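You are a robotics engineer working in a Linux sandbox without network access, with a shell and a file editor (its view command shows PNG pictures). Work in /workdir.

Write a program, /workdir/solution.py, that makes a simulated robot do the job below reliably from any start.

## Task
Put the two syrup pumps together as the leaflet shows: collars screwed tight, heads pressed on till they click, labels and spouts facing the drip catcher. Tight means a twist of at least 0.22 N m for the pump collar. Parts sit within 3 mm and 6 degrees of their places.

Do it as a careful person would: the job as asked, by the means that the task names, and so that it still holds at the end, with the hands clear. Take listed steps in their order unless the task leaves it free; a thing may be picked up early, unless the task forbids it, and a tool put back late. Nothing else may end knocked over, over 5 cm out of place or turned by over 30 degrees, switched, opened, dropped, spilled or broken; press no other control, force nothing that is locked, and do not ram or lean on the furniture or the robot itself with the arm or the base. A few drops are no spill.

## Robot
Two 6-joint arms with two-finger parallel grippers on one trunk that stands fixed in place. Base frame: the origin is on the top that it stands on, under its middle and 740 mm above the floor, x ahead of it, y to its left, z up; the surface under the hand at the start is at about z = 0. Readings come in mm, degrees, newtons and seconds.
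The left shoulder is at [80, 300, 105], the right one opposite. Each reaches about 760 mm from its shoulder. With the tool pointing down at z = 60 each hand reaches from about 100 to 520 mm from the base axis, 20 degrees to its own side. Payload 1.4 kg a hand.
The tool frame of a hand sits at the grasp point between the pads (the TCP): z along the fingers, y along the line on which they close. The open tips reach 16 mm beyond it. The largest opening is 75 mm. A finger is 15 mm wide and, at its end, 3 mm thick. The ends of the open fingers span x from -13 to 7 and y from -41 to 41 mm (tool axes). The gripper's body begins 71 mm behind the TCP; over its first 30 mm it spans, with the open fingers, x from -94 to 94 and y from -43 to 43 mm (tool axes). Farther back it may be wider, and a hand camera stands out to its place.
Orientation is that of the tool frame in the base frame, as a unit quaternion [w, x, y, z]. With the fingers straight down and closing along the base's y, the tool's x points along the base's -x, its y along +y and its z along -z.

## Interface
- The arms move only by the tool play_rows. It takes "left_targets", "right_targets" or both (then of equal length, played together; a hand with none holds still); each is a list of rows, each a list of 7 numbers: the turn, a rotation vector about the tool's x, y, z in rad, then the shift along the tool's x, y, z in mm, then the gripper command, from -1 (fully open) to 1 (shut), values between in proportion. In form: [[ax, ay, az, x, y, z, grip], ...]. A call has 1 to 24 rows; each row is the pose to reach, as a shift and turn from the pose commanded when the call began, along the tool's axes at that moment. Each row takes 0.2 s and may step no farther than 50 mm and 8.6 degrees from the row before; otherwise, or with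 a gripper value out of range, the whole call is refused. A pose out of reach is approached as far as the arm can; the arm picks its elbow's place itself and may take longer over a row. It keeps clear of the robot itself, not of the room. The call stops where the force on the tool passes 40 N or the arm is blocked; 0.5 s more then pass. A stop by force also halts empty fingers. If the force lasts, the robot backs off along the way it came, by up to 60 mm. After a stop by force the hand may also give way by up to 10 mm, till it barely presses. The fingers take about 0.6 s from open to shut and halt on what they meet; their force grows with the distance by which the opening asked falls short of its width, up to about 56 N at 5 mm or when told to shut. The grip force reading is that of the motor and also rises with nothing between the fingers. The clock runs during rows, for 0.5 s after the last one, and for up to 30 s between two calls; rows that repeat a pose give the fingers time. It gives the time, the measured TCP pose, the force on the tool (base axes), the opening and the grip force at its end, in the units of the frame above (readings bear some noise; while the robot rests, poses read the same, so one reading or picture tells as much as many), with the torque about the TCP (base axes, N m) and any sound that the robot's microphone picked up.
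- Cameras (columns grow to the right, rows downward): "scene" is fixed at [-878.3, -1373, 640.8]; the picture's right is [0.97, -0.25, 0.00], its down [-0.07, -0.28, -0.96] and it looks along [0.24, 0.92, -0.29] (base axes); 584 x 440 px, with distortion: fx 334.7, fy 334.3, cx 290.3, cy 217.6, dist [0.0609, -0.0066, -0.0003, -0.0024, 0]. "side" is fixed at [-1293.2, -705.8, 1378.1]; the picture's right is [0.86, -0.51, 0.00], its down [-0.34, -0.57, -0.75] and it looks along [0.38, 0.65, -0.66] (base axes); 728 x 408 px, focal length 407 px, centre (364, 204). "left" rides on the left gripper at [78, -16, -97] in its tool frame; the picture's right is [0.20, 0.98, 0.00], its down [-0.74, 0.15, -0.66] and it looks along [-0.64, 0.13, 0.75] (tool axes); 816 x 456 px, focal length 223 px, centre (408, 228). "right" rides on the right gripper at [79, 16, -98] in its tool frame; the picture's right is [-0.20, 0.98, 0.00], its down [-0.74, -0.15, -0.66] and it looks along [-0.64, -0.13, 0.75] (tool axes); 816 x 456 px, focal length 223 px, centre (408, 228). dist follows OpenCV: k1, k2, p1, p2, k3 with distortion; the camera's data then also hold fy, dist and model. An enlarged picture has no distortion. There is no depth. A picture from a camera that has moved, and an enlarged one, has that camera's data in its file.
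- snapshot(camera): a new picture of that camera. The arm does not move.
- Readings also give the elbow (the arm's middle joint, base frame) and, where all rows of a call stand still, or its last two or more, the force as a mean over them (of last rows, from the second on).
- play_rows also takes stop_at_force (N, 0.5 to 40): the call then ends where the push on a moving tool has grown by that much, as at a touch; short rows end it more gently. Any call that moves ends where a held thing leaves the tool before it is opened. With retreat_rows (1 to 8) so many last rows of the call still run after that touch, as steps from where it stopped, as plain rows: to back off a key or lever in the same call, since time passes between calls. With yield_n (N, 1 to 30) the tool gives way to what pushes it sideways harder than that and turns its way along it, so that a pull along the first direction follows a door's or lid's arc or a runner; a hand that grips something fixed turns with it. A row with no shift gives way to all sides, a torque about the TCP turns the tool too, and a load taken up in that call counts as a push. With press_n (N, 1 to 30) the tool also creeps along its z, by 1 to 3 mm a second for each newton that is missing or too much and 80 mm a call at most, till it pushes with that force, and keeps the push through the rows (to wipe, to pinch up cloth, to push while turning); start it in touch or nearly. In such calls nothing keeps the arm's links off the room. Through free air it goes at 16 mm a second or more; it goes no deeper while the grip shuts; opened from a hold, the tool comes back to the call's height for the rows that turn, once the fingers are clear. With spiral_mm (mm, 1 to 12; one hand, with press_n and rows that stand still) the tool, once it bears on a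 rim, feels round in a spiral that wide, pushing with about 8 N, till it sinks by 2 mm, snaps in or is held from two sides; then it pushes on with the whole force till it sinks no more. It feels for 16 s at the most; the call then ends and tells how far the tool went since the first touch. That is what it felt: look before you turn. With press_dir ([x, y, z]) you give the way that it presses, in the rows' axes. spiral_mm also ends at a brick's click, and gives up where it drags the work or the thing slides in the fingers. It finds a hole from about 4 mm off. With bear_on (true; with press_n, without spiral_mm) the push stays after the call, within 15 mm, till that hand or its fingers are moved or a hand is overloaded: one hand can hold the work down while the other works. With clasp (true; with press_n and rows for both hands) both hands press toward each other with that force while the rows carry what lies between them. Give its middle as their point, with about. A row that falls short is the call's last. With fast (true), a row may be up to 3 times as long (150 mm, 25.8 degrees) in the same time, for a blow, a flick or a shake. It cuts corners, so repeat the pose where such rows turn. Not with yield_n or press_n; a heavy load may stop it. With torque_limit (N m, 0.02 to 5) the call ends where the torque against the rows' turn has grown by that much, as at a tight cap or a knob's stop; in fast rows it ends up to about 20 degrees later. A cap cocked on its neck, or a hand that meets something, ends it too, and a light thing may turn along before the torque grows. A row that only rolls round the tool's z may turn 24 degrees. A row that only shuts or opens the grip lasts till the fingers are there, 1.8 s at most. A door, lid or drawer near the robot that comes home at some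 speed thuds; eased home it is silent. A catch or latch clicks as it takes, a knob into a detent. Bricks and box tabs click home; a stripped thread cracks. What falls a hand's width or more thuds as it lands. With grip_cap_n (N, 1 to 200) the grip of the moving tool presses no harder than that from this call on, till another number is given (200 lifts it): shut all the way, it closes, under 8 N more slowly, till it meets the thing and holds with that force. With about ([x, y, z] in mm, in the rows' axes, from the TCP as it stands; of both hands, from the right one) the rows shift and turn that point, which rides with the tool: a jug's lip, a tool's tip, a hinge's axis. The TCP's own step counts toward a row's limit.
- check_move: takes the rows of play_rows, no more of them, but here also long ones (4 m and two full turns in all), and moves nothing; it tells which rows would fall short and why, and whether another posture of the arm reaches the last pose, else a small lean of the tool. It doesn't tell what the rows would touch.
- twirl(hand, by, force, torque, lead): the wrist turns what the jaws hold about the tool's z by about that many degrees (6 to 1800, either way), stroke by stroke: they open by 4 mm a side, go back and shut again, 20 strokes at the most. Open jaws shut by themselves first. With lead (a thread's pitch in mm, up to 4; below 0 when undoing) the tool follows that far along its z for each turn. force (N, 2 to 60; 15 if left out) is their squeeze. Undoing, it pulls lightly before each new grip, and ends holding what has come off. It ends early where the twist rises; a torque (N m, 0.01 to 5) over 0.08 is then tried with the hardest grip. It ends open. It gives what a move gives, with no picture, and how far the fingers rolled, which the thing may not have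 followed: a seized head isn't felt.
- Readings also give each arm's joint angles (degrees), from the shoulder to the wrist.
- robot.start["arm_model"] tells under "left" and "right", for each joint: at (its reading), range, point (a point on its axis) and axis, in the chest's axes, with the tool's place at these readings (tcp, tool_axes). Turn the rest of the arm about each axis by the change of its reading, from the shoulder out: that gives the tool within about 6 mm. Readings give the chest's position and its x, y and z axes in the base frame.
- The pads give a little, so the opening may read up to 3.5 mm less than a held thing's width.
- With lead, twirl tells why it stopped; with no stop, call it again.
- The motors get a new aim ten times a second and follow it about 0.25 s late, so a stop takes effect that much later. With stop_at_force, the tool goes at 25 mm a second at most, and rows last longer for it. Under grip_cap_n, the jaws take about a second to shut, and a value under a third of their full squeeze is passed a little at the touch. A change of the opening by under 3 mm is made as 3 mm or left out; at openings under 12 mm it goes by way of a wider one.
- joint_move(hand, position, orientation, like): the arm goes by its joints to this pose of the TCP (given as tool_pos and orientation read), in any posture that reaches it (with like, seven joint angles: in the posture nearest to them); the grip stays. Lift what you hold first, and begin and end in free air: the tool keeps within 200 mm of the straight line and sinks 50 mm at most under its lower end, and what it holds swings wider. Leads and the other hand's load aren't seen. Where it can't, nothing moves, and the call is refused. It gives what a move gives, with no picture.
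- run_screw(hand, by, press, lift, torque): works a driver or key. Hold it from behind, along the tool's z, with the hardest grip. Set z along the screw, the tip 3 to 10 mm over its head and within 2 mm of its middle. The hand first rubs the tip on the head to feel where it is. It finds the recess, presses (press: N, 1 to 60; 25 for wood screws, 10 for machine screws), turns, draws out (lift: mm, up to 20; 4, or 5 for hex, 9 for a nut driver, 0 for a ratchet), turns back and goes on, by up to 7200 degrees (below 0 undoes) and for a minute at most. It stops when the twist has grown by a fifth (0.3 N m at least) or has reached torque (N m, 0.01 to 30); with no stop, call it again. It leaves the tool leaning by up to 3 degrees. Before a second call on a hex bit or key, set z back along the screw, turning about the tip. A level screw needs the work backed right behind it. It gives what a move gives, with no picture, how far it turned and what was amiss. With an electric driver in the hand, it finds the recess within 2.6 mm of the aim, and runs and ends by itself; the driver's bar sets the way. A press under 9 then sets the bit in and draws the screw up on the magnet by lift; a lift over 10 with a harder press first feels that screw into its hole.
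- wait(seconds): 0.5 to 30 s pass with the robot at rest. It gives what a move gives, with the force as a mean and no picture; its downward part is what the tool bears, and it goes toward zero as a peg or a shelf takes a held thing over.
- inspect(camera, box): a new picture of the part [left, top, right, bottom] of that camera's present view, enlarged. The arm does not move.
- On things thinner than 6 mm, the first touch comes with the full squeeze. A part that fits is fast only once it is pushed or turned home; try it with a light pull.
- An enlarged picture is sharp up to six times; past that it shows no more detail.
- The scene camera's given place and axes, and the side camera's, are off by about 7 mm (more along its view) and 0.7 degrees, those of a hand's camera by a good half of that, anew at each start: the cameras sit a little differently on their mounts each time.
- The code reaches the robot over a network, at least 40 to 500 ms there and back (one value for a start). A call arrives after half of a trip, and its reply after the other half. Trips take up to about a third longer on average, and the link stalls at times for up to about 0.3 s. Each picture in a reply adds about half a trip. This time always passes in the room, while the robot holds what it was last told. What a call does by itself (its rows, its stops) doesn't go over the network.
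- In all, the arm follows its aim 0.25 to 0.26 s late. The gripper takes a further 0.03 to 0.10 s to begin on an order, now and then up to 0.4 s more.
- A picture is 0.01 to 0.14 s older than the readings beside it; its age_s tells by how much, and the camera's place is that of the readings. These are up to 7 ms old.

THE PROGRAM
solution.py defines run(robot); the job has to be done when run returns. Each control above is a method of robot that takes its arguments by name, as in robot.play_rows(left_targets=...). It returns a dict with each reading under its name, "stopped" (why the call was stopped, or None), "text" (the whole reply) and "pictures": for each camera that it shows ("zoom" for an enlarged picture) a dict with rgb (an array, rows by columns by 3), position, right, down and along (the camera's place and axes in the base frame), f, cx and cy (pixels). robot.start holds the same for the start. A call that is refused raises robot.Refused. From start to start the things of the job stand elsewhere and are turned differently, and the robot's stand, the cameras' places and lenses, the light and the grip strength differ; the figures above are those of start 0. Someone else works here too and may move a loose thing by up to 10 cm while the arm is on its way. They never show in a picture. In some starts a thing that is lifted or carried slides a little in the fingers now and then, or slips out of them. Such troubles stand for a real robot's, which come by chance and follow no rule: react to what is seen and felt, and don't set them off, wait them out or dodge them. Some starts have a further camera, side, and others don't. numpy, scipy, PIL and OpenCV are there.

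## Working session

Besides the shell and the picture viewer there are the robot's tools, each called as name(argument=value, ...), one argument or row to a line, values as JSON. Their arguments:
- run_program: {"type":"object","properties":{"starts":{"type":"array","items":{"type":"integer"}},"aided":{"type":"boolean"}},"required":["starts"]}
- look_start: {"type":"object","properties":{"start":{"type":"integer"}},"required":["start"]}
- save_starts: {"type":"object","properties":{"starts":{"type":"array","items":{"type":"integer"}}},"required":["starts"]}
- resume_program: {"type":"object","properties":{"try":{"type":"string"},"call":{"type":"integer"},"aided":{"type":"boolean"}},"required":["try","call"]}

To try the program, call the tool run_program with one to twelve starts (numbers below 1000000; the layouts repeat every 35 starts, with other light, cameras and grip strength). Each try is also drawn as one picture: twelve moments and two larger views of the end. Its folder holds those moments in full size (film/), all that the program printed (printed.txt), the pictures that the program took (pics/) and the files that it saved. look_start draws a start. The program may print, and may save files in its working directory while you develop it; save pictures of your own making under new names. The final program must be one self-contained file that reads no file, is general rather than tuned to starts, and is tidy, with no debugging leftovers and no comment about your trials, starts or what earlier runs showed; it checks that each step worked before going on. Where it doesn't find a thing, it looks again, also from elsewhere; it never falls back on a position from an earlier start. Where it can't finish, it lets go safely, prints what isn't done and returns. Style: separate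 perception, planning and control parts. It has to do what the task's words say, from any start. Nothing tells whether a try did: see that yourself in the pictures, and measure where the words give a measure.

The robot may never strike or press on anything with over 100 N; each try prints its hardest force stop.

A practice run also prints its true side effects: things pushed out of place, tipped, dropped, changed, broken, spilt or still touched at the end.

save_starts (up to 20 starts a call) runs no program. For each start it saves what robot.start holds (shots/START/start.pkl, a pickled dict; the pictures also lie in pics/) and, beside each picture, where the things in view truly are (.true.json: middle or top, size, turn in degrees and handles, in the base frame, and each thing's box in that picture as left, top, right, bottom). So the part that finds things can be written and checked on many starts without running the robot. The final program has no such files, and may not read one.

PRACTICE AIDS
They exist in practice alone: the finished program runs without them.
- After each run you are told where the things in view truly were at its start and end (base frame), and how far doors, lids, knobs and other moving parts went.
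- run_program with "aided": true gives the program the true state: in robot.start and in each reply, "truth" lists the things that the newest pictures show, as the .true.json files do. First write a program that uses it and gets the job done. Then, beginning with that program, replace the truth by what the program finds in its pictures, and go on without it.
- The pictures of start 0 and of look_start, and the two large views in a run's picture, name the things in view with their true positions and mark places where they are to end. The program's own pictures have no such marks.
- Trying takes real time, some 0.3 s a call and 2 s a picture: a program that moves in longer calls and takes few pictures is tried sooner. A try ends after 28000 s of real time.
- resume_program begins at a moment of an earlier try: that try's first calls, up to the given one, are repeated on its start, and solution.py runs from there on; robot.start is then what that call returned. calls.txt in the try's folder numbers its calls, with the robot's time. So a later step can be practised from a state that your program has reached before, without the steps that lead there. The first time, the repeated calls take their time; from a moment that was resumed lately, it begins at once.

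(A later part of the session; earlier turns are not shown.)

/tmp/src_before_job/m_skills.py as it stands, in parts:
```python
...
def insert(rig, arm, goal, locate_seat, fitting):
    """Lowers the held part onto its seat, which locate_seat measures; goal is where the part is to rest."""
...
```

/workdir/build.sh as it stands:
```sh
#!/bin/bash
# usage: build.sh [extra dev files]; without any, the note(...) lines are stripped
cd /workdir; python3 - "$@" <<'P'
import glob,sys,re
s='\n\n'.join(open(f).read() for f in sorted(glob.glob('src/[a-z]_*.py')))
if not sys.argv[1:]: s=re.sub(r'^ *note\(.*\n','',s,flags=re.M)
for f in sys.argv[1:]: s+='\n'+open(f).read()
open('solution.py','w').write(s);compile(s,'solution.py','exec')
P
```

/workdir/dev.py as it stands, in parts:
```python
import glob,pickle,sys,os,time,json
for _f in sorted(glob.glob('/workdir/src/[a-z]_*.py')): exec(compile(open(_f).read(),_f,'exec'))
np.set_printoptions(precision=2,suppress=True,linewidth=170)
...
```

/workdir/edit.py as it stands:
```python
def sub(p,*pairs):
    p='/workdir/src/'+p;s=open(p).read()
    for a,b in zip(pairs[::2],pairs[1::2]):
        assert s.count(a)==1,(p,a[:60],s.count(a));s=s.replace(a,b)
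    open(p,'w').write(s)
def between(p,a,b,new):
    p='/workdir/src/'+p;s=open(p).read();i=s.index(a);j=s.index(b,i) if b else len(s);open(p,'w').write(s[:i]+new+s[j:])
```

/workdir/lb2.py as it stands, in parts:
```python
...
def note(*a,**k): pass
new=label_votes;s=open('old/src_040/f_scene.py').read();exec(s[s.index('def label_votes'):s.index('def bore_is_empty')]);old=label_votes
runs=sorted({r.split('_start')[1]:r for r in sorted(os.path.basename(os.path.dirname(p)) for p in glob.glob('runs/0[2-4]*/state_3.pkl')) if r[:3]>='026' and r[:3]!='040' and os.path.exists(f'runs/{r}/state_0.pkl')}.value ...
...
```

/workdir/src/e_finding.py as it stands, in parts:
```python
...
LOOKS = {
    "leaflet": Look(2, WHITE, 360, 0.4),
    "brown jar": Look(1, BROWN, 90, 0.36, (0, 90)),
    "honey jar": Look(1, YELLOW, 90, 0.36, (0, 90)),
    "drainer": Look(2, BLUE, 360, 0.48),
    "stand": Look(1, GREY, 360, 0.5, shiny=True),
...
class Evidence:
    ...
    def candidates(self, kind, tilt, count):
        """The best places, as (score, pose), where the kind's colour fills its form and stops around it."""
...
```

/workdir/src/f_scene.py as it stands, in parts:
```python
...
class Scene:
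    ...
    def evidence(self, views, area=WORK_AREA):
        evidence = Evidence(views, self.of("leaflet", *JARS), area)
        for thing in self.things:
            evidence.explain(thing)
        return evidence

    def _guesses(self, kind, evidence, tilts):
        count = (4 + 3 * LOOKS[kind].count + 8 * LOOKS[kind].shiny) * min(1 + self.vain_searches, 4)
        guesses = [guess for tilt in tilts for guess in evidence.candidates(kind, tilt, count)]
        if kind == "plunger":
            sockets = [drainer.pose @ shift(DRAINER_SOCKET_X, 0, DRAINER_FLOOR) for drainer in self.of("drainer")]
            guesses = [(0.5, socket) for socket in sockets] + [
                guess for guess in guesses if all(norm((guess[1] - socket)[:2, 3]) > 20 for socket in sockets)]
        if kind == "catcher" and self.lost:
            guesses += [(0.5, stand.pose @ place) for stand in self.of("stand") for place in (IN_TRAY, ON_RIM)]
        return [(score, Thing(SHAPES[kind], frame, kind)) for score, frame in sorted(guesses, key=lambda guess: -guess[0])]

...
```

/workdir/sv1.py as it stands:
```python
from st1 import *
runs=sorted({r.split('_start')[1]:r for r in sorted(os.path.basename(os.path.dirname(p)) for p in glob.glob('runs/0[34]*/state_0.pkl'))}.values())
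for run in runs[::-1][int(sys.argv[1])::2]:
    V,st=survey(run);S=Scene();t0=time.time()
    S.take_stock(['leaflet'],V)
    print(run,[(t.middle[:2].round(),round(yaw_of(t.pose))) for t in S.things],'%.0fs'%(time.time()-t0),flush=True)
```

```bash
cd /workdir && export OMP_NUM_THREADS=1 && python3 - <<'P'
import sys; sys.path.insert(0,'/workdir')
from edit import *
sub('f_scene.py','''        count = (4 + 3 * LOOKS[kind].count + 8 * LOOKS[kind].shiny) * min(1 + self.vain_searches, 4)
        guesses = [guess for tilt in tilts for guess in evidence.candidates(kind, tilt, count)]''','''        count = 28 if kind == "leaflet" else 4 + 3 * LOOKS[kind].count + 8 * LOOKS[kind].shiny
        guesses = [guess for tilt in tilts for guess in evidence.candidates(kind, tilt, count * min(1 + self.vain_searches, 4))]''')
P
cat dev.py | head -20; (python3 sv1.py 0 > /tmp/a0.txt 2>&1 & python3 sv1.py 1 > /tmp/a1.txt 2>&1; wait); cat /tmp/a0.txt /tmp/a1.txt | sed 's/array//g'
```

```text
import glob,pickle,sys,os,time,json
for _f in sorted(glob.glob('/workdir/src/[a-z]_*.py')): exec(compile(open(_f).read(),_f,'exec'))
np.set_printoptions(precision=2,suppress=True,linewidth=170)
from mont import mont
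def unquat(q): return Rotation.from_quat([q[1],q[2],q[3],q[0]]).as_matrix()
def old_views(run):
    L=pickle.load(open(f'runs/{run}/log.pkl','rb'));V=[];play={h:0 for h in HANDS};last={h:0.4 for h in HANDS}
    for e in L:
        if e['kind']=='play':
            h=e['hand'];q=e['r'][h+'_joint angles'][0];play[h]=np.clip(play[h]-(q-last[h])/0.1,-1,1);last[h]=q;continue
        h=e['hand'];p=list(e['r']['pics'].values())[0]
        T=pose(Rotation.from_matrix(np.c_[p['right'],p['down'],p['along']]).as_matrix(),p['position'])
        v=View(h,cv2.imread(f"runs/{run}/im{e['n']:04d}.png")[...,::-1].copy(),p['f'],np.array([p['cx'],p['cy']])-0.5,joint_angles(h,T@inverse(CAMERA_MOUNT[h])),play[h],75.,T)
        v.n=e['n'];v.kind=e['kind'];V.append(v)
    return V
def cal_views(run):
    D,M=pickle.load(open(f'pics/cal_{run}.pkl','rb'));V=[]
    for d in D:
        v=View(d['hand'],d['rgb'],d['focal'],d['centre'],d['joints'],d['play'],75.,d['camera']);v.mount=ArmModel(v.hand,M[v.hand]).mount();v.n=d['n'];v.kind=d['kind'];v.good=d['good'];V.append(v)
    return V
045_start32 [(([607., 384.]), -89), (([ 595., -608.]), -90)] 11s
045_start25 [(([ 593., -468.]), -90), (([589., 580.]), -89)] 9s
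043_start56 [(([605., 201.]), -89), (([ 506., -751.]), -177)] 9s
043_start193 [(([ 580., -773.]), -91), (([595., 258.]), -90)] 10s
043_start191 [(([ 606., -558.]), -90), (([600., 462.]), -88)] 9s
043_start189 [(([599., 286.]), -91), (([ 591., -719.]), -91)] 12s
043_start187 [(([ 552., -766.]), -90), (([553., 234.]), -90)] 11s
043_start185 [(([ 605., -759.]), -90), (([605., 306.]), -90)] 10s
042_start23 [(([587., 209.]), -87), (([ 717., -718.]), -177)] 10s
042_start21 [(([604., 201.]), -89), (([ 507., -749.]), -178)] 11s
042_start184 [(([593., 173.]), -91), (([ 482., -761.]), -180)] 11s
042_start182 [(([592., 306.]), -89), (([ 601., -715.]), -90)] 9s
041_start180 [(([598., 287.]), -92), (([ 589., -668.]), -90)] 11s
041_start177 [(([583., 159.]), -88), (([ 591., -797.]), -90)] 11s
040_start176 [(([559., 179.]), -86), (([ 603., -750.]), -91)] 11s
040_start159 [(([613., 281.]), -90), (([ 609., -766.]), -90)] 10s
039_start156 [(([ 605., -557.]), -90), (([600., 462.]), -88)] 12s
039_start151 [(([604., 390.]), -89), (([ 614., -655.]), -90)] 10s
038_start152 [(([ 551., -767.]), -90), (([553., 234.]), -90)] 10s
037_start155 [(([622., 163.]), -92), (([ 603., -777.]), -92)] 8s
037_start149 [(([593., 177.]), -90), (([ 485., -762.]), -179)] 8s
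036_start89 [(([613., 281.]), -90), (([ 609., -765.]), -90)] 8s
036_start146 [(([598.,  52.]), -93), (([ 598., -775.]), -92)] 9s
036_start144 [(([ 612., -467.]), -90), (([618., 590.]), -89)] 8s
036_start142 [(([583., 157.]), -88), (([ 490., -759.]), -178)] 10s
036_start124 [(([ 612., -764.]), -90), (([612., 280.]), -90)] 13s
035_start150 [(([ 604., -760.]), -90), (([606., 305.]), -90)] 10s
035_start123 [(([ 580., -776.]), -91), (([595., 257.]), -90)] 11s
035_start121 [(([ 604., -556.]), -90), (([597., 461.]), -88)] 12s
035_start119 [(([ 589., -719.]), -91), (([599., 286.]), -91)] 10s
045_start26 [(([597., 182.]), -89), (([ 601., -803.]), -91)] 11s
043_start58 [(([588., 208.]), -87), (([ 737., -714.]), -176)] 10s
043_start194 [(([ 610., -765.]), -90), (([613., 280.]), -90)] 10s
043_start192 [(([ 586., -675.]), -91), (([607., 377.]), -91)] 9s
043_start190 [(([622., 161.]), -92), (([ 602., -784.]), -92)] 10s
043_start188 [(([610., 162.]), -89), (([ 728., -740.]), -179)] 10s
043_start186 [(([606., 390.]), -89), (([ 616., -656.]), -90)] 10s
042_start24 [(([606., 302.]), -92), (([ 712., -753.]), -179)] 10s
042_start22 [(([575., 416.]), -89), (([ 598., -563.]), -90)] 12s
042_start20 [(([ 597., -767.]), -90), (([602., 278.]), -92)] 11s
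042_start183 [(([607., 385.]), -90), (([ 586., -668.]), -91)] 10s
041_start181 [(([598.,  52.]), -93), (([ 483., -760.]), 179)] 11s
041_start179 [(([ 610., -467.]), -90), (([617., 589.]), -89)] 8s
040_start178 [(([618., 176.]), -90), (([ 722., -757.]), -180)] 12s
040_start175 [(([535., 240.]), -91), (([ 423., -721.]), 179)] 9s
040_start157 [(([ 584., -675.]), -91), (([608., 374.]), -91)] 10s
039_start153 [(([611., 162.]), -89), (([ 728., -740.]), -178)] 11s
038_start158 [(([ 582., -777.]), -91), (([595., 258.]), -90)] 11s
038_start148 [(([607., 385.]), -90), (([ 586., -669.]), -91)] 10s
037_start154 [(([ 592., -716.]), -91), (([597., 286.]), -91)] 9s
037_start147 [(([592., 306.]), -88), (([ 603., -713.]), -90)] 7s
036_start88 [(([595., 256.]), -90), (([ 579., -775.]), -92)] 8s
036_start145 [(([598., 287.]), -92), (([ 588., -668.]), -90)] 9s
036_start143 [(([617., 175.]), -90), (([ 720., -758.]), 179)] 11s
036_start141 [(([559., 179.]), -86), (([ 601., -790.]), -91)] 11s
036_start117 [(([ 554., -767.]), -90), (([555., 234.]), -90)] 11s
035_start140 [(([534., 236.]), -91), (([ 420., -714.]), 179)] 10s
035_start122 [(([606., 374.]), -91), (([ 585., -672.]), -91)] 12s
035_start120 [(([622., 163.]), -92), (([ 718., -762.]), -180)] 11s
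035_start118 [(([610., 161.]), -89), (([ 728., -741.]), -179)] 9s
```

```bash
cd /workdir && cat src/l_rig.py src/g_paths.py
```

```text
# ======================================================================================
# Control: both arms among the things
# ======================================================================================

SURVEY_POSTURES = np.array([[20, -25, 127, 35, 37, 86], [16, -9, 110, 59, 50, 110], [-6, 23, 29, 79, 112, 111],
                            [-81, 3, 98, 76, 48, 109], [-54, -20, 87, 77, 101, -101], [3, -11, 109, 79, 133, -101],
                            [53, -2, 94, 75, 134, -96], [19, -11, 112, 73, 135, -102]], float)
UNSEEN = Body(Shape([box((420, 900), span(900), (0, 285))]), shift())
UNSURE = Shape([lathe((-220, 130), (0, 130))])


class Rig:
    """The two arms and the scene: travelling clear of things, and measuring where things are."""

    def __init__(self, robot):
        self.calibration, self.scene = Calibration(), Scene()
        self.models = self.calibration.models
        self.arms = {hand: Arm(robot, self.models[hand]) for hand in HANDS}

    def space(self, arm):
        other = self.arms[OTHER[arm.hand]]
        obstacles = self.scene.obstacles(arm.held) + ([] if other.is_at(PARKED) else other.bodies())
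        if not self.scene.things:
            return Space(arm.model, obstacles + [UNSEEN], arm.opening, floor=CRUISE_HEIGHT)
        if arm.held is None:
            return Space(arm.model, obstacles, arm.opening)
        return Space(arm.model, obstacles, arm.opening, Body(arm.held.shape, arm.load), keep_level=arm.held.is_standing_jar)

    def travel(self, arm, joints):
        path = self.space(arm).route(arm.joints, joints) if np.isfinite(joints).all() else None
        if path is None:
            raise Unreachable(f"there is no clear way for the {arm.hand} arm")
        arm.follow(path)

    def travel_to(self, arm, tool):
        self.travel(arm, arm.model.motor_angles(tool))

    def withdraw(self, arm):
        """Takes an empty hand straight back, or up where that leads clearer of things."""
        space, start = self.space(arm), arm.tool
        ways = np.array([blend(start, moved(start @ shift(z=-back * APPROACH), UP * up * APPROACH), np.linspace(0.1, 1, 8))
                         for back, up in ((1, 0), (0.7, 0.7), (0, 1), (0.5, 0), (0, 0.5))])
        room = space.clearance(space.postures(ways))
        if space.clearance(arm.joints[None])[0] < PATH_MARGIN and room.min(1).max() > -20:
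            arm.line(ways[np.argmax(room.min(1) + 0.1 * room.mean(1) + (3, 0, 0, 0, 0)), -1])

    def park(self, arm):
        if not arm.is_at(PARKED):
            self.travel(arm, PARKED)

    def free_arm(self, hand):
        """The arm of a hand, once the other one is out of its way, unless that is holding something out to it."""
        if not self.arms[OTHER[hand]].held:
            self.park(self.arms[OTHER[hand]])
        return self.arms[hand]

    def view(self, arm, box=None):
        view = arm.view(box)
        view.robot = ROBOT_BASE + link_bodies(arm.hand, arm.joints) + self.arms[OTHER[arm.hand]].bodies()
        return view

    def close_up(self, arm, points, pad):
        """An enlarged picture of some points with room around them, as far as the camera has them in view."""
        local = apply(inverse(arm.tool @ arm.model.mount()), points)
        depth = np.maximum(local[:, 2:], 20.0)
        pixels, room = local[:, :2] / depth * WIDE_FOCAL + WIDE_SIZE / 2, pad / depth * WIDE_FOCAL
        low, high = (np.clip(side, 0, WIDE_SIZE) for side in ((pixels - room).min(0), (pixels + room).max(0)))
        size = WIDE_SIZE * max(((high - low) / WIDE_SIZE).max(), 1 / 6)
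        corner = np.clip((low + high - size) / 2, 0, WIDE_SIZE - size)
        return self.view(arm, np.round([*corner, *corner + size]).astype(int))

    def look_at(self, point, occluders, **wishes):
        """Brings a hand's camera to where it shows a point; returns that arm, or None."""
        options = [(cost + arm.is_at(PARKED) / 2, arm.hand, joints) for arm in self.arms.values()
                   for cost, joints in viewpoints(self.space(arm), arm.joints, point, occluders, **wishes)]
        for _, hand, joints in sorted(options, key=lambda option: option[0])[:4]:
            with suppress(Setback):
                self.travel(self.free_arm(hand), joints)
                return self.arms[hand]
        return None

    def look_around(self, spot, count):
        """Wide views of a spot on the table, from some sides."""
        views = []
        for azimuth in RANDOM.uniform(0, 360) + np.linspace(0, 360, count, endpoint=False):
            arm = self.look_at(np.append(spot, 10.0), self.scene.of("leaflet"), facing=turn(2, azimuth)[:, 0],
                               distance=290.0, elevations=(50, 80))
            views += [self.view(arm)] if arm else []
        return views

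    def sweep(self):
        """Wide views of the whole table, from both hands."""
        views = []
        for hand in HANDS:
            arm = self.free_arm(hand) if self.scene.things else self.arms[hand]
            for posture in SURVEY_POSTURES:
                if not self.scene.things or self.space(arm).clearance(posture[None])[0] > PATH_MARGIN:
                    with suppress(Setback):
                        self.travel(arm, posture)
                        views.append(self.view(arm))
            self.park(arm)
        return views

    def survey(self):
        """Looks over the table with both hands, calibrates the arms by it and finds the things."""
        for hand, arm in self.arms.items():
            arm.line(pose(turn(1, -25) @ TOOL_DOWN, (340, 300 * SIDE[hand], 235)), 30.0)
        views, kinds = self.sweep(), list(LOOKS)
        for view in views:
            self.calibration.add(view)
        self.calibration.solve()
        self.scene.take_stock(kinds[:3], views)
        self.scene.take_stock(kinds[3:6], views)
        for hand in HANDS:
            self.calibration.lower(hand, self.scene.table_level([view for view in views if view.hand == hand]))
        for thing in self.scene.things:
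            thing.pose = moved(thing.pose, (0, 0, -thing.pose[2, 3]))
        self.scene.take_stock(kinds[1:], views)
        self.scene.map_the_rest(views)
        for jar in self.scene.of(*JARS):
            self.scene.face_label(jar, views)
        note('survey missing %s' % self.scene.missing())

    def _find_anew(self, views, area):
        """Brings an area up to date by wide views; a part that they seem to show has to bear a closer look."""
        self.scene.update(views, area)
        for rounds_left in reversed(range(4)):
            phantoms = [thing for thing in self.scene.things if thing.unproven and not self.confirm(thing, 4.0).shown]
            for thing in phantoms:
                note('phantom %s at %s' % (thing.kind, thing.middle))
                self.scene.disbelieve(thing)
            if phantoms and rounds_left:
                self.scene.take_stock(HOLDS, views, area, any_way_up=True)
        self.scene.vain_searches = self.scene.vain_searches + 1 if self.scene.missing() else 0

    def search_around(self, lost):
        """Looks for a thing around its last place, and for whatever else has moved there; a fitted one goes with the stand."""
        spot, assembled = lost.middle[:2], lost.fitted or lost.kind == "stand"
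        top = max([JAR_TOP] + [thing.bounds[1][2] for thing in self.scene.things if thing.fitted and assembled])
        self.scene.unsure = [Body(UNSURE, shift(*spot, top))]
        if not lost.fitted:
            self.scene.forget(lost)
        views = self.look_around(spot, 4)
        self._find_anew(views, np.clip(spot + [[-200], [200]], *WORK_AREA))
        note('searched around %s: missing %s' % (spot, self.scene.missing()))

    def search_everywhere(self, count):
        """Looks over the whole table again, and from near by at some spots of it."""
        views = self.sweep()
        for y in np.linspace(*self.scene.extent[:, 1], count):
            views += self.look_around(RANDOM.uniform((150, y - 80), (500, y + 80)), 2)
        self._find_anew(views, WORK_AREA)
        self.scene.map_the_rest(views)
        note('searched everywhere: missing %s' % self.scene.missing())

    def read_label(self, jar):
        """Looks at the sides of a standing jar till it is clear which one has the label."""
        views = []
        for _ in range(6):
            votes = label_votes(jar, views, self.scene.others(jar))
            for side in np.argsort(np.minimum(votes[:, 0], 1.5) - 2 * np.minimum(votes[:, 1], 1)):
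                frame = jar.pose @ pose(turn(2, 90 * side))
                arm = self.look_at(apply(frame, LABEL[:4].mean(0)), self.scene.things, facing=-frame[:3, 1],
                                   elevations=(10, 55))
                if arm:
                    views.append(self.view(arm))
                    break
            if self.scene.face_label(jar, views):
                break

    def measure(self, arm, thing, spread=3.0, height=2.0, lean=None):
        """Measures a resting thing anew, near where it is taken to be; returns the fit that a close-up gives."""
        views, fits = [self.close_up(arm, thing.points, 6 + 2 * spread)], []
        lean = lean or (2.0 if thing.kind in ("barrel", "plunger") or thing.is_tumbled else 0.4)
        other, occluders = self.arms[OTHER[arm.hand]], self.scene.others(thing)
        if other.held is thing:
            height, lean, occluders = spread, spread, occluders + other.bodies()
        for looseness in (1, 2.5):
            motions = loose_freedom(thing, spread * looseness, height * looseness ** 0.5, lean * looseness)
            fits.append(fit_pose(thing, motions, views, occluders))
            note('measure', thing, fits[-1], views, self.scene.others(thing))
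            if fits[0].support > GOOD_SUPPORT:
                break
        if thing.kind == "collar" and not thing.fitted:
            overturned = Body(thing.shape, thing.pose @ pose(turn(0, 180), UP * COLLAR_TOP))
            rival = fit_pose(overturned, motions, views, occluders)
            fits += [rival] * all(rival.support > fit.support + 0.06 for fit in fits)
        fit = likeliest(thing, fits, views[0], occluders, 1 + lean)
        note('TAKEN', thing, fit, views, self.scene.others(thing)) if thing.kind == 'catcher' or fit.pose[:3, 2] @ thing.pose[:3, 2] < 0 else None
        if fit.shown:
            self.scene.move(thing, fit.pose)
            thing.unproven = False
        return fit

    def confirm(self, thing, *wishes):
        """Measures a resting thing with a camera that is near it, else from elsewhere; returns the best fit."""
        top = np.append(thing.middle[:2], thing.bounds[1][2] + 2)
        fits = [self.measure(arm, thing, *wishes) for arm in self.arms.values() if norm(arm.eye - top) < 220]
        for azimuth in RANDOM.uniform(0, 360) + np.array([0, 180]):
            if not any(fit.shown for fit in fits):
                arm = self.look_at(top, self.scene.others(thing), facing=turn(2, azimuth)[:, 0], distance=170.0)
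                fits += [self.measure(arm, thing, *wishes)] if arm else []
        return max(fits, key=lambda fit: (fit.shown, fit.telling, fit.support), default=Fit(thing.pose, 0.0, 0))

    def find_spout(self, head):
        """Measures a fitted head from above, whichever way it has been turned; tells whether its spout showed."""
        top, others = apply(head.pose, UP * (HEAD_TOP + 2)), self.scene.others(head)
        for facing in (None, *turn(2, RANDOM.uniform(0, 360) + np.array([0, 180]))[:, :, 0]):
            arm = self.look_at(top, others, facing=facing, distance=150.0, elevations=(40, 85))
            fit = arm and fit_spout(head.pose, self.close_up(arm, top[None], 65.0), others)
            note('spout', head, fit, [], others) if fit else None
            if fit and fit.telling and fit.support > SPOUT_SUPPORT:
                head.pose = fit.pose
                return True
        return False

    def measure_held(self, arm):
        """Measures how the held thing sits between the fingers; it may have turned or slid down in them."""
        thing, fits = arm.held, []
        views = [self.close_up(arm, thing.points, 12.0)]
        for looseness, slid in ((1.0, 0), (3.0, 0), (2.5, 8), (2.5, 16), (2.5, 24), (2.5, 32), (7.0, 0)):
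            motions = held_freedom(arm.tool, looseness)
            guess = Body(thing.shape, moved(thing.pose, UP * -slid))
            fits.append(fit_pose(guess, motions, views, self.scene.others(thing), apply(arm.tool, PAD)))
            note('held', thing, fits[-1], views, self.scene.others(thing), arm.tool)
            if fits[-1].shown and fits[-1].support > HELD_SUPPORT:
                break
        fit = likeliest(thing, fits, views[0], self.scene.others(thing), 5.0)
        note('TAKEN', thing, fit, views, self.scene.others(thing), arm.tool) if thing.kind == 'catcher' else None
        if fit.shown:
            thing.pose, arm.load = fit.pose, inverse(arm.tool) @ fit.pose
# ======================================================================================
# Planning: clearance and paths
# ======================================================================================

CRUISE_HEIGHT, CARRY_HEIGHT, PATH_MARGIN = 155.0, 20.0, 18.0
JOINT_WEIGHTS = np.array([1.0, 1.0, 1.0, 0.6, 0.5, 0.4])
LINK_SHARES = ((0.6, 0.8, 1.0), (1.0,), (0.2, 0.4, 0.6, 0.8), (0.0, 0.5, 1.0), (0.5, 1.0))
PARKED = np.array([-50.0, -28.0, 75.0, 55.0, 90.0, 0.0])
PARKED_ARMS = {hand: arm_bodies(hand, PARKED, tool_pose(hand, PARKED), FULL_OPENING) for hand in HANDS}


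@lru_cache(maxsize=None)
def hand_points(opening):
    """Points that cover the hand, in the tool frame, and the room to leave around each."""
    fingers = np.vstack([apply(body.pose, FINGER.solids[0].surface(9.0)) for body in finger_bodies(np.eye(4), opening)])
    tips = np.vstack([apply(body.pose, FINGER.solids[0].surface(4.0)) for body in finger_bodies(np.eye(4), opening)])
    points = np.vstack([tips[tips[:, 2] > -2], fingers[fingers[:, 2] <= -2], PALM.surface[::4], HAND_CAMERA.surface[::6]])
    return points, np.clip(-points[:, 2] / 20 - 1, 0, 5)


def from_segment(points, start, end):
    offsets, way = points - start, np.subtract(end, start)
    return norm(offsets - np.clip((offsets * way).sum(-1) / (way * way).sum(-1), 0, 1)[..., None] * way)


def from_arm_feet(points):
    """How far points are from the room that the robot keeps free around the feet of its arms."""
    local = np.stack([points[..., 0], np.abs(points[..., 1]), points[..., 2]], -1) - arm_base("left") * (1, 1, 0)
    return np.minimum(from_segment(local, (0, -68, 24), (0, 68, 24)) - 52, from_segment(local, UP * 30, UP * 119) - 62)


@dataclass
class Space:
    """Where one arm may move, with its jaws at some opening and perhaps a load (posed in the tool frame).

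    The room in which the other arm parks is always kept free.
    """
    model: ArmModel
    obstacles: list
    opening: float
    load: Body = None
    floor: float = 0.0
    keep_level: bool = False

    def postures(self, tools):
        """Joint readings for the tool poses; NaN where the arm can't take them with some reserve."""
        joints = self.model.motor_angles(tools)
        return np.where((joint_margin(joints) > 1.5)[..., None] & (joints[..., 2:3] > 24), joints, np.nan)

    @cached_property
    def _points(self):
        """Points that cover the hand with its load, in the tool frame, and the room to leave around each."""
        points, room = hand_points(round(self.opening))
        carried = apply(self.load.pose, self.load.shape.surface[::3]) if self.load else np.zeros((0, 3))
        return np.vstack([points, carried]), np.concatenate([room, np.zeros(len(carried))])

    def _parts(self, joints):
        """The hand with its load, and the links, each as points per posture and the room they need."""
        points, room = self._points
        tools, frames = self.model.tool(joints), link_frames(self.model.hand, joints)
        links = [(frame[:, :3, 3] + frame[:, :3, 2] * length * share, radius)
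                 for frame, length, radius, shares in zip(frames, LINK_LENGTHS, LINK_RADII, LINK_SHARES) for share in shares]
        return [(points @ tools[:, :3, :3].transpose(0, 2, 1) + tools[:, None, :3, 3], room),
                (np.stack([link[0] for link in links], 1), np.array([link[1] for link in links]))]

    def _own_clearance(self, joints):
        """How far postures keep from those that the robot refuses as being too near to itself."""
        pivots, _, tools = arm_frames(self.model.hand, joints)
        foot, shoulder, elbow, _, wrist, _ = np.moveaxis(pivots[:, :, None], 1, 0)
        points, hand = self._points[0], hand_points(round(self.opening))[0]
        whole, fingers, camera = (part @ tools[:, :3, :3].transpose(0, 2, 1) + tools[:, None, :3, 3] for part in (
            points[(points[:, 0] < 20) | (points[:, 2] > -80)][::3], hand[hand[:, 2] > -70][::2],
            np.array([[87, -16 * SIDE[self.model.hand], -114]])))
        gaps = [((wrist - foot) * unit(shoulder - foot)).sum(-1) - 40, from_arm_feet(fingers), from_arm_feet(camera) - 15]
        return np.hstack(gaps + [from_segment(part, shoulder, elbow) - 60 for part in (whole, camera)]).min(1)

    def gaps(self, joints, enough=25.0):
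        """For postures (N, 6): the distances, up to enough, to each obstacle, the floor and itself; and the lowest height."""
        parts, bodies = self._parts(joints), self.obstacles + PARKED_ARMS[OTHER[self.model.hand]]
        lowest = np.min([(points[..., 2] - room).min(1) for points, room in parts], 0)
        gaps = np.full((len(bodies) + 2, len(joints)), enough)
        gaps[-2:] = np.minimum([lowest - self.floor, self._own_clearance(joints)], enough)
        for points, room in parts:
            low, high = points.min(1) - room.max() - enough, points.max(1) + room.max() + enough
            for body, least in zip(bodies, gaps):
                body_low, body_high = body.bounds
                rows = np.flatnonzero(((low < body_high) & (high > body_low)).all(1))
                reach = (room + enough)[:, None]
                row, column = np.nonzero(((points[rows] > body_low - reach) & (points[rows] < body_high + reach)).all(-1))
                if len(row):
                    np.minimum.at(least, rows[row], body.distance(points[rows[row], column]) - room[column])
        return gaps.T, lowest

    def clearance(self, joints, enough=25.0):
        """Least distance to anything for postures of any batch shape; -99 where there is no posture."""
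        valid = np.isfinite(joints).all(-1)
        least = np.full(valid.shape, -99.0)
        if valid.any():
            least[valid] = self.gaps(joints[valid], enough)[0].min(1)
        return least

    def _levelled(self, joints, level_tool):
        """The postures changed so that the load is as upright as at the given tool pose."""
        tools = self.model.tool(joints)
        leaning = tools[:, :3, :3] @ level_tool[2, :3]
        righting = Rotation.from_rotvec(unit(np.cross(leaning, UP)) * np.arccos(np.clip(leaning[:, 2:], -1, 1)))
        return self.model.motor_angles(pose(righting.as_matrix() @ tools[:, :3, :3], tools[:, :3, 3]))

    def _leg(self, start, end):
        """Postures on the direct way between two."""
        path = np.linspace(start, end, int(np.abs((end - start) * JOINT_WEIGHTS).max() / 2.2) + 3)
        if self.keep_level:
            path[1:-1] = self._levelled(path[1:-1], self.model.tool(start))
        return path

    def _stops(self, start, goal, count):
        """Postures to pass through: straight up and back from both ends, and scattered above the way between."""
        share = np.clip(RANDOM.uniform(-0.2, 1.2, (count, 1)), 0, 1)
        stops = start + (goal - start) * share + RANDOM.normal(size=(count, 6)) * RANDOM.uniform(0, 30, (count, 1))
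        stops[:, 1] -= RANDOM.uniform(0, 45, count)
        if self.keep_level:
            stops = self._levelled(stops, self.model.tool(start))
        exits = [moved(tool @ shift(z=-back * way), (0, 0, up * way)) for tool in self.model.tool(np.array([start, goal]))
                 for back, up in ((0, 1), (0.6, 0.6), (1, 0)) for way in (30, 70, 120, 180)]
        stops = np.vstack([self.model.motor_angles(np.array(exits)), stops])
        return stops[(joint_margin(stops) > 3) & (stops[:, 2] > 20)]

    def _rule(self, ends, margin, height):
        """A test for postures that keep the margin and the height, as far as the way's two ends allow.

        An end that lies inside an obstacle eases the margin to that one alone.
        """
        places, (end_gaps, end_lowest) = self.model.tool(ends)[:, :3, 3], self.gaps(ends)
        end_gaps = np.minimum(end_gaps, end_gaps.min(1, keepdims=True, where=end_gaps > 0, initial=np.inf))

        def allowed(joints):
            gaps, lowest = self.gaps(joints)
            gone = norm(self.model.tool(joints)[:, None, :3, 3] - places)
            return ((gaps >= np.minimum((end_gaps - 1.5 + 0.12 * gone[..., None]).min(1), margin)).all(1)
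                    & (lowest >= np.minimum((end_lowest - 30 + 0.6 * gone).min(1), height)))
        return allowed

    def _search(self, stops, allowed):
        """A short path of allowed legs from the first stop to the second, or None."""
        @lru_cache(maxsize=None)
        def passable(first, second):
            leg = self._leg(stops[first], stops[second])
            return joint_margin(leg[1:-1]).min() > 0.5 and np.abs(np.diff(leg, axis=0)).max() < 12 and allowed(leg).all()

        lengths = norm((stops[:, None] - stops) * JOINT_WEIGHTS)
        lengths += lengths ** 2 / 40 + 2
        for _ in range(60):
            onward, chain = dijkstra(lengths, indices=1, return_predecessors=True)[1], [0]
            while chain[-1] > 1 or len(chain) == 1:
                chain.append(onward[chain[-1]])
            if chain[-1] < 0:
                return None
            blocked = [leg for leg in zip(chain, chain[1:]) if not passable(*leg)]
            for first, second in blocked:
                lengths[first, second] = lengths[second, first] = 0
            if not blocked:
                path = [stops[0]]
                while len(chain) > 1:
                    skip = next(k for k in range(len(chain) - 1, 0, -1) if passable(chain[0], chain[k]))
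                    path, chain = [*path, *self._leg(stops[chain[0]], stops[chain[skip]])[1:]], chain[skip:]
        return None

    def straight(self, start, way):
        """Postures that shift the tool along a way, if that leads clear of everything; else None."""
        tool = self.model.tool(start)
        path = self.postures(blend(tool, moved(tool, way), np.linspace(0, 1, 16)))
        smooth = np.abs(np.diff(path, axis=0)).max() < 12
        return path if smooth and self._rule(start[None], PATH_MARGIN, 0.0)(path).all() else None

    def route(self, start, goal):
        """Postures that lead clear of everything from start to goal, or None."""
        ends = np.array([start, goal])
        heights = (CARRY_HEIGHT, CARRY_HEIGHT) if self.load else (CRUISE_HEIGHT, 60.0)
        for margin, height, count in zip((PATH_MARGIN, PATH_MARGIN, 8.0), (*heights, 0.0), (120, 300, 900)):
            allowed, stops = self._rule(ends, margin, height), self._stops(start, goal, count)
            path = self._search(ends, allowed)
            if path is None:
                path = self._search(np.vstack([ends, stops[allowed(stops)]]), allowed)
            if path is not None:
                return path
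        return None
```

```bash
cd /workdir && export OMP_NUM_THREADS=1 && ./build.sh devlog.py && (time timeout 550 python3 mock.py 008_start0 2>&1 | tail -15); df -h /workdir | tail -1
```

```text
Both pumps are assembled.
008_start0 sim 1413 s, 555 calls, cpu 70 s
/dev/vda        252G   15G   67G  19% /
real	1m10.282s
user	1m8.127s
sys	0m1.995s
```

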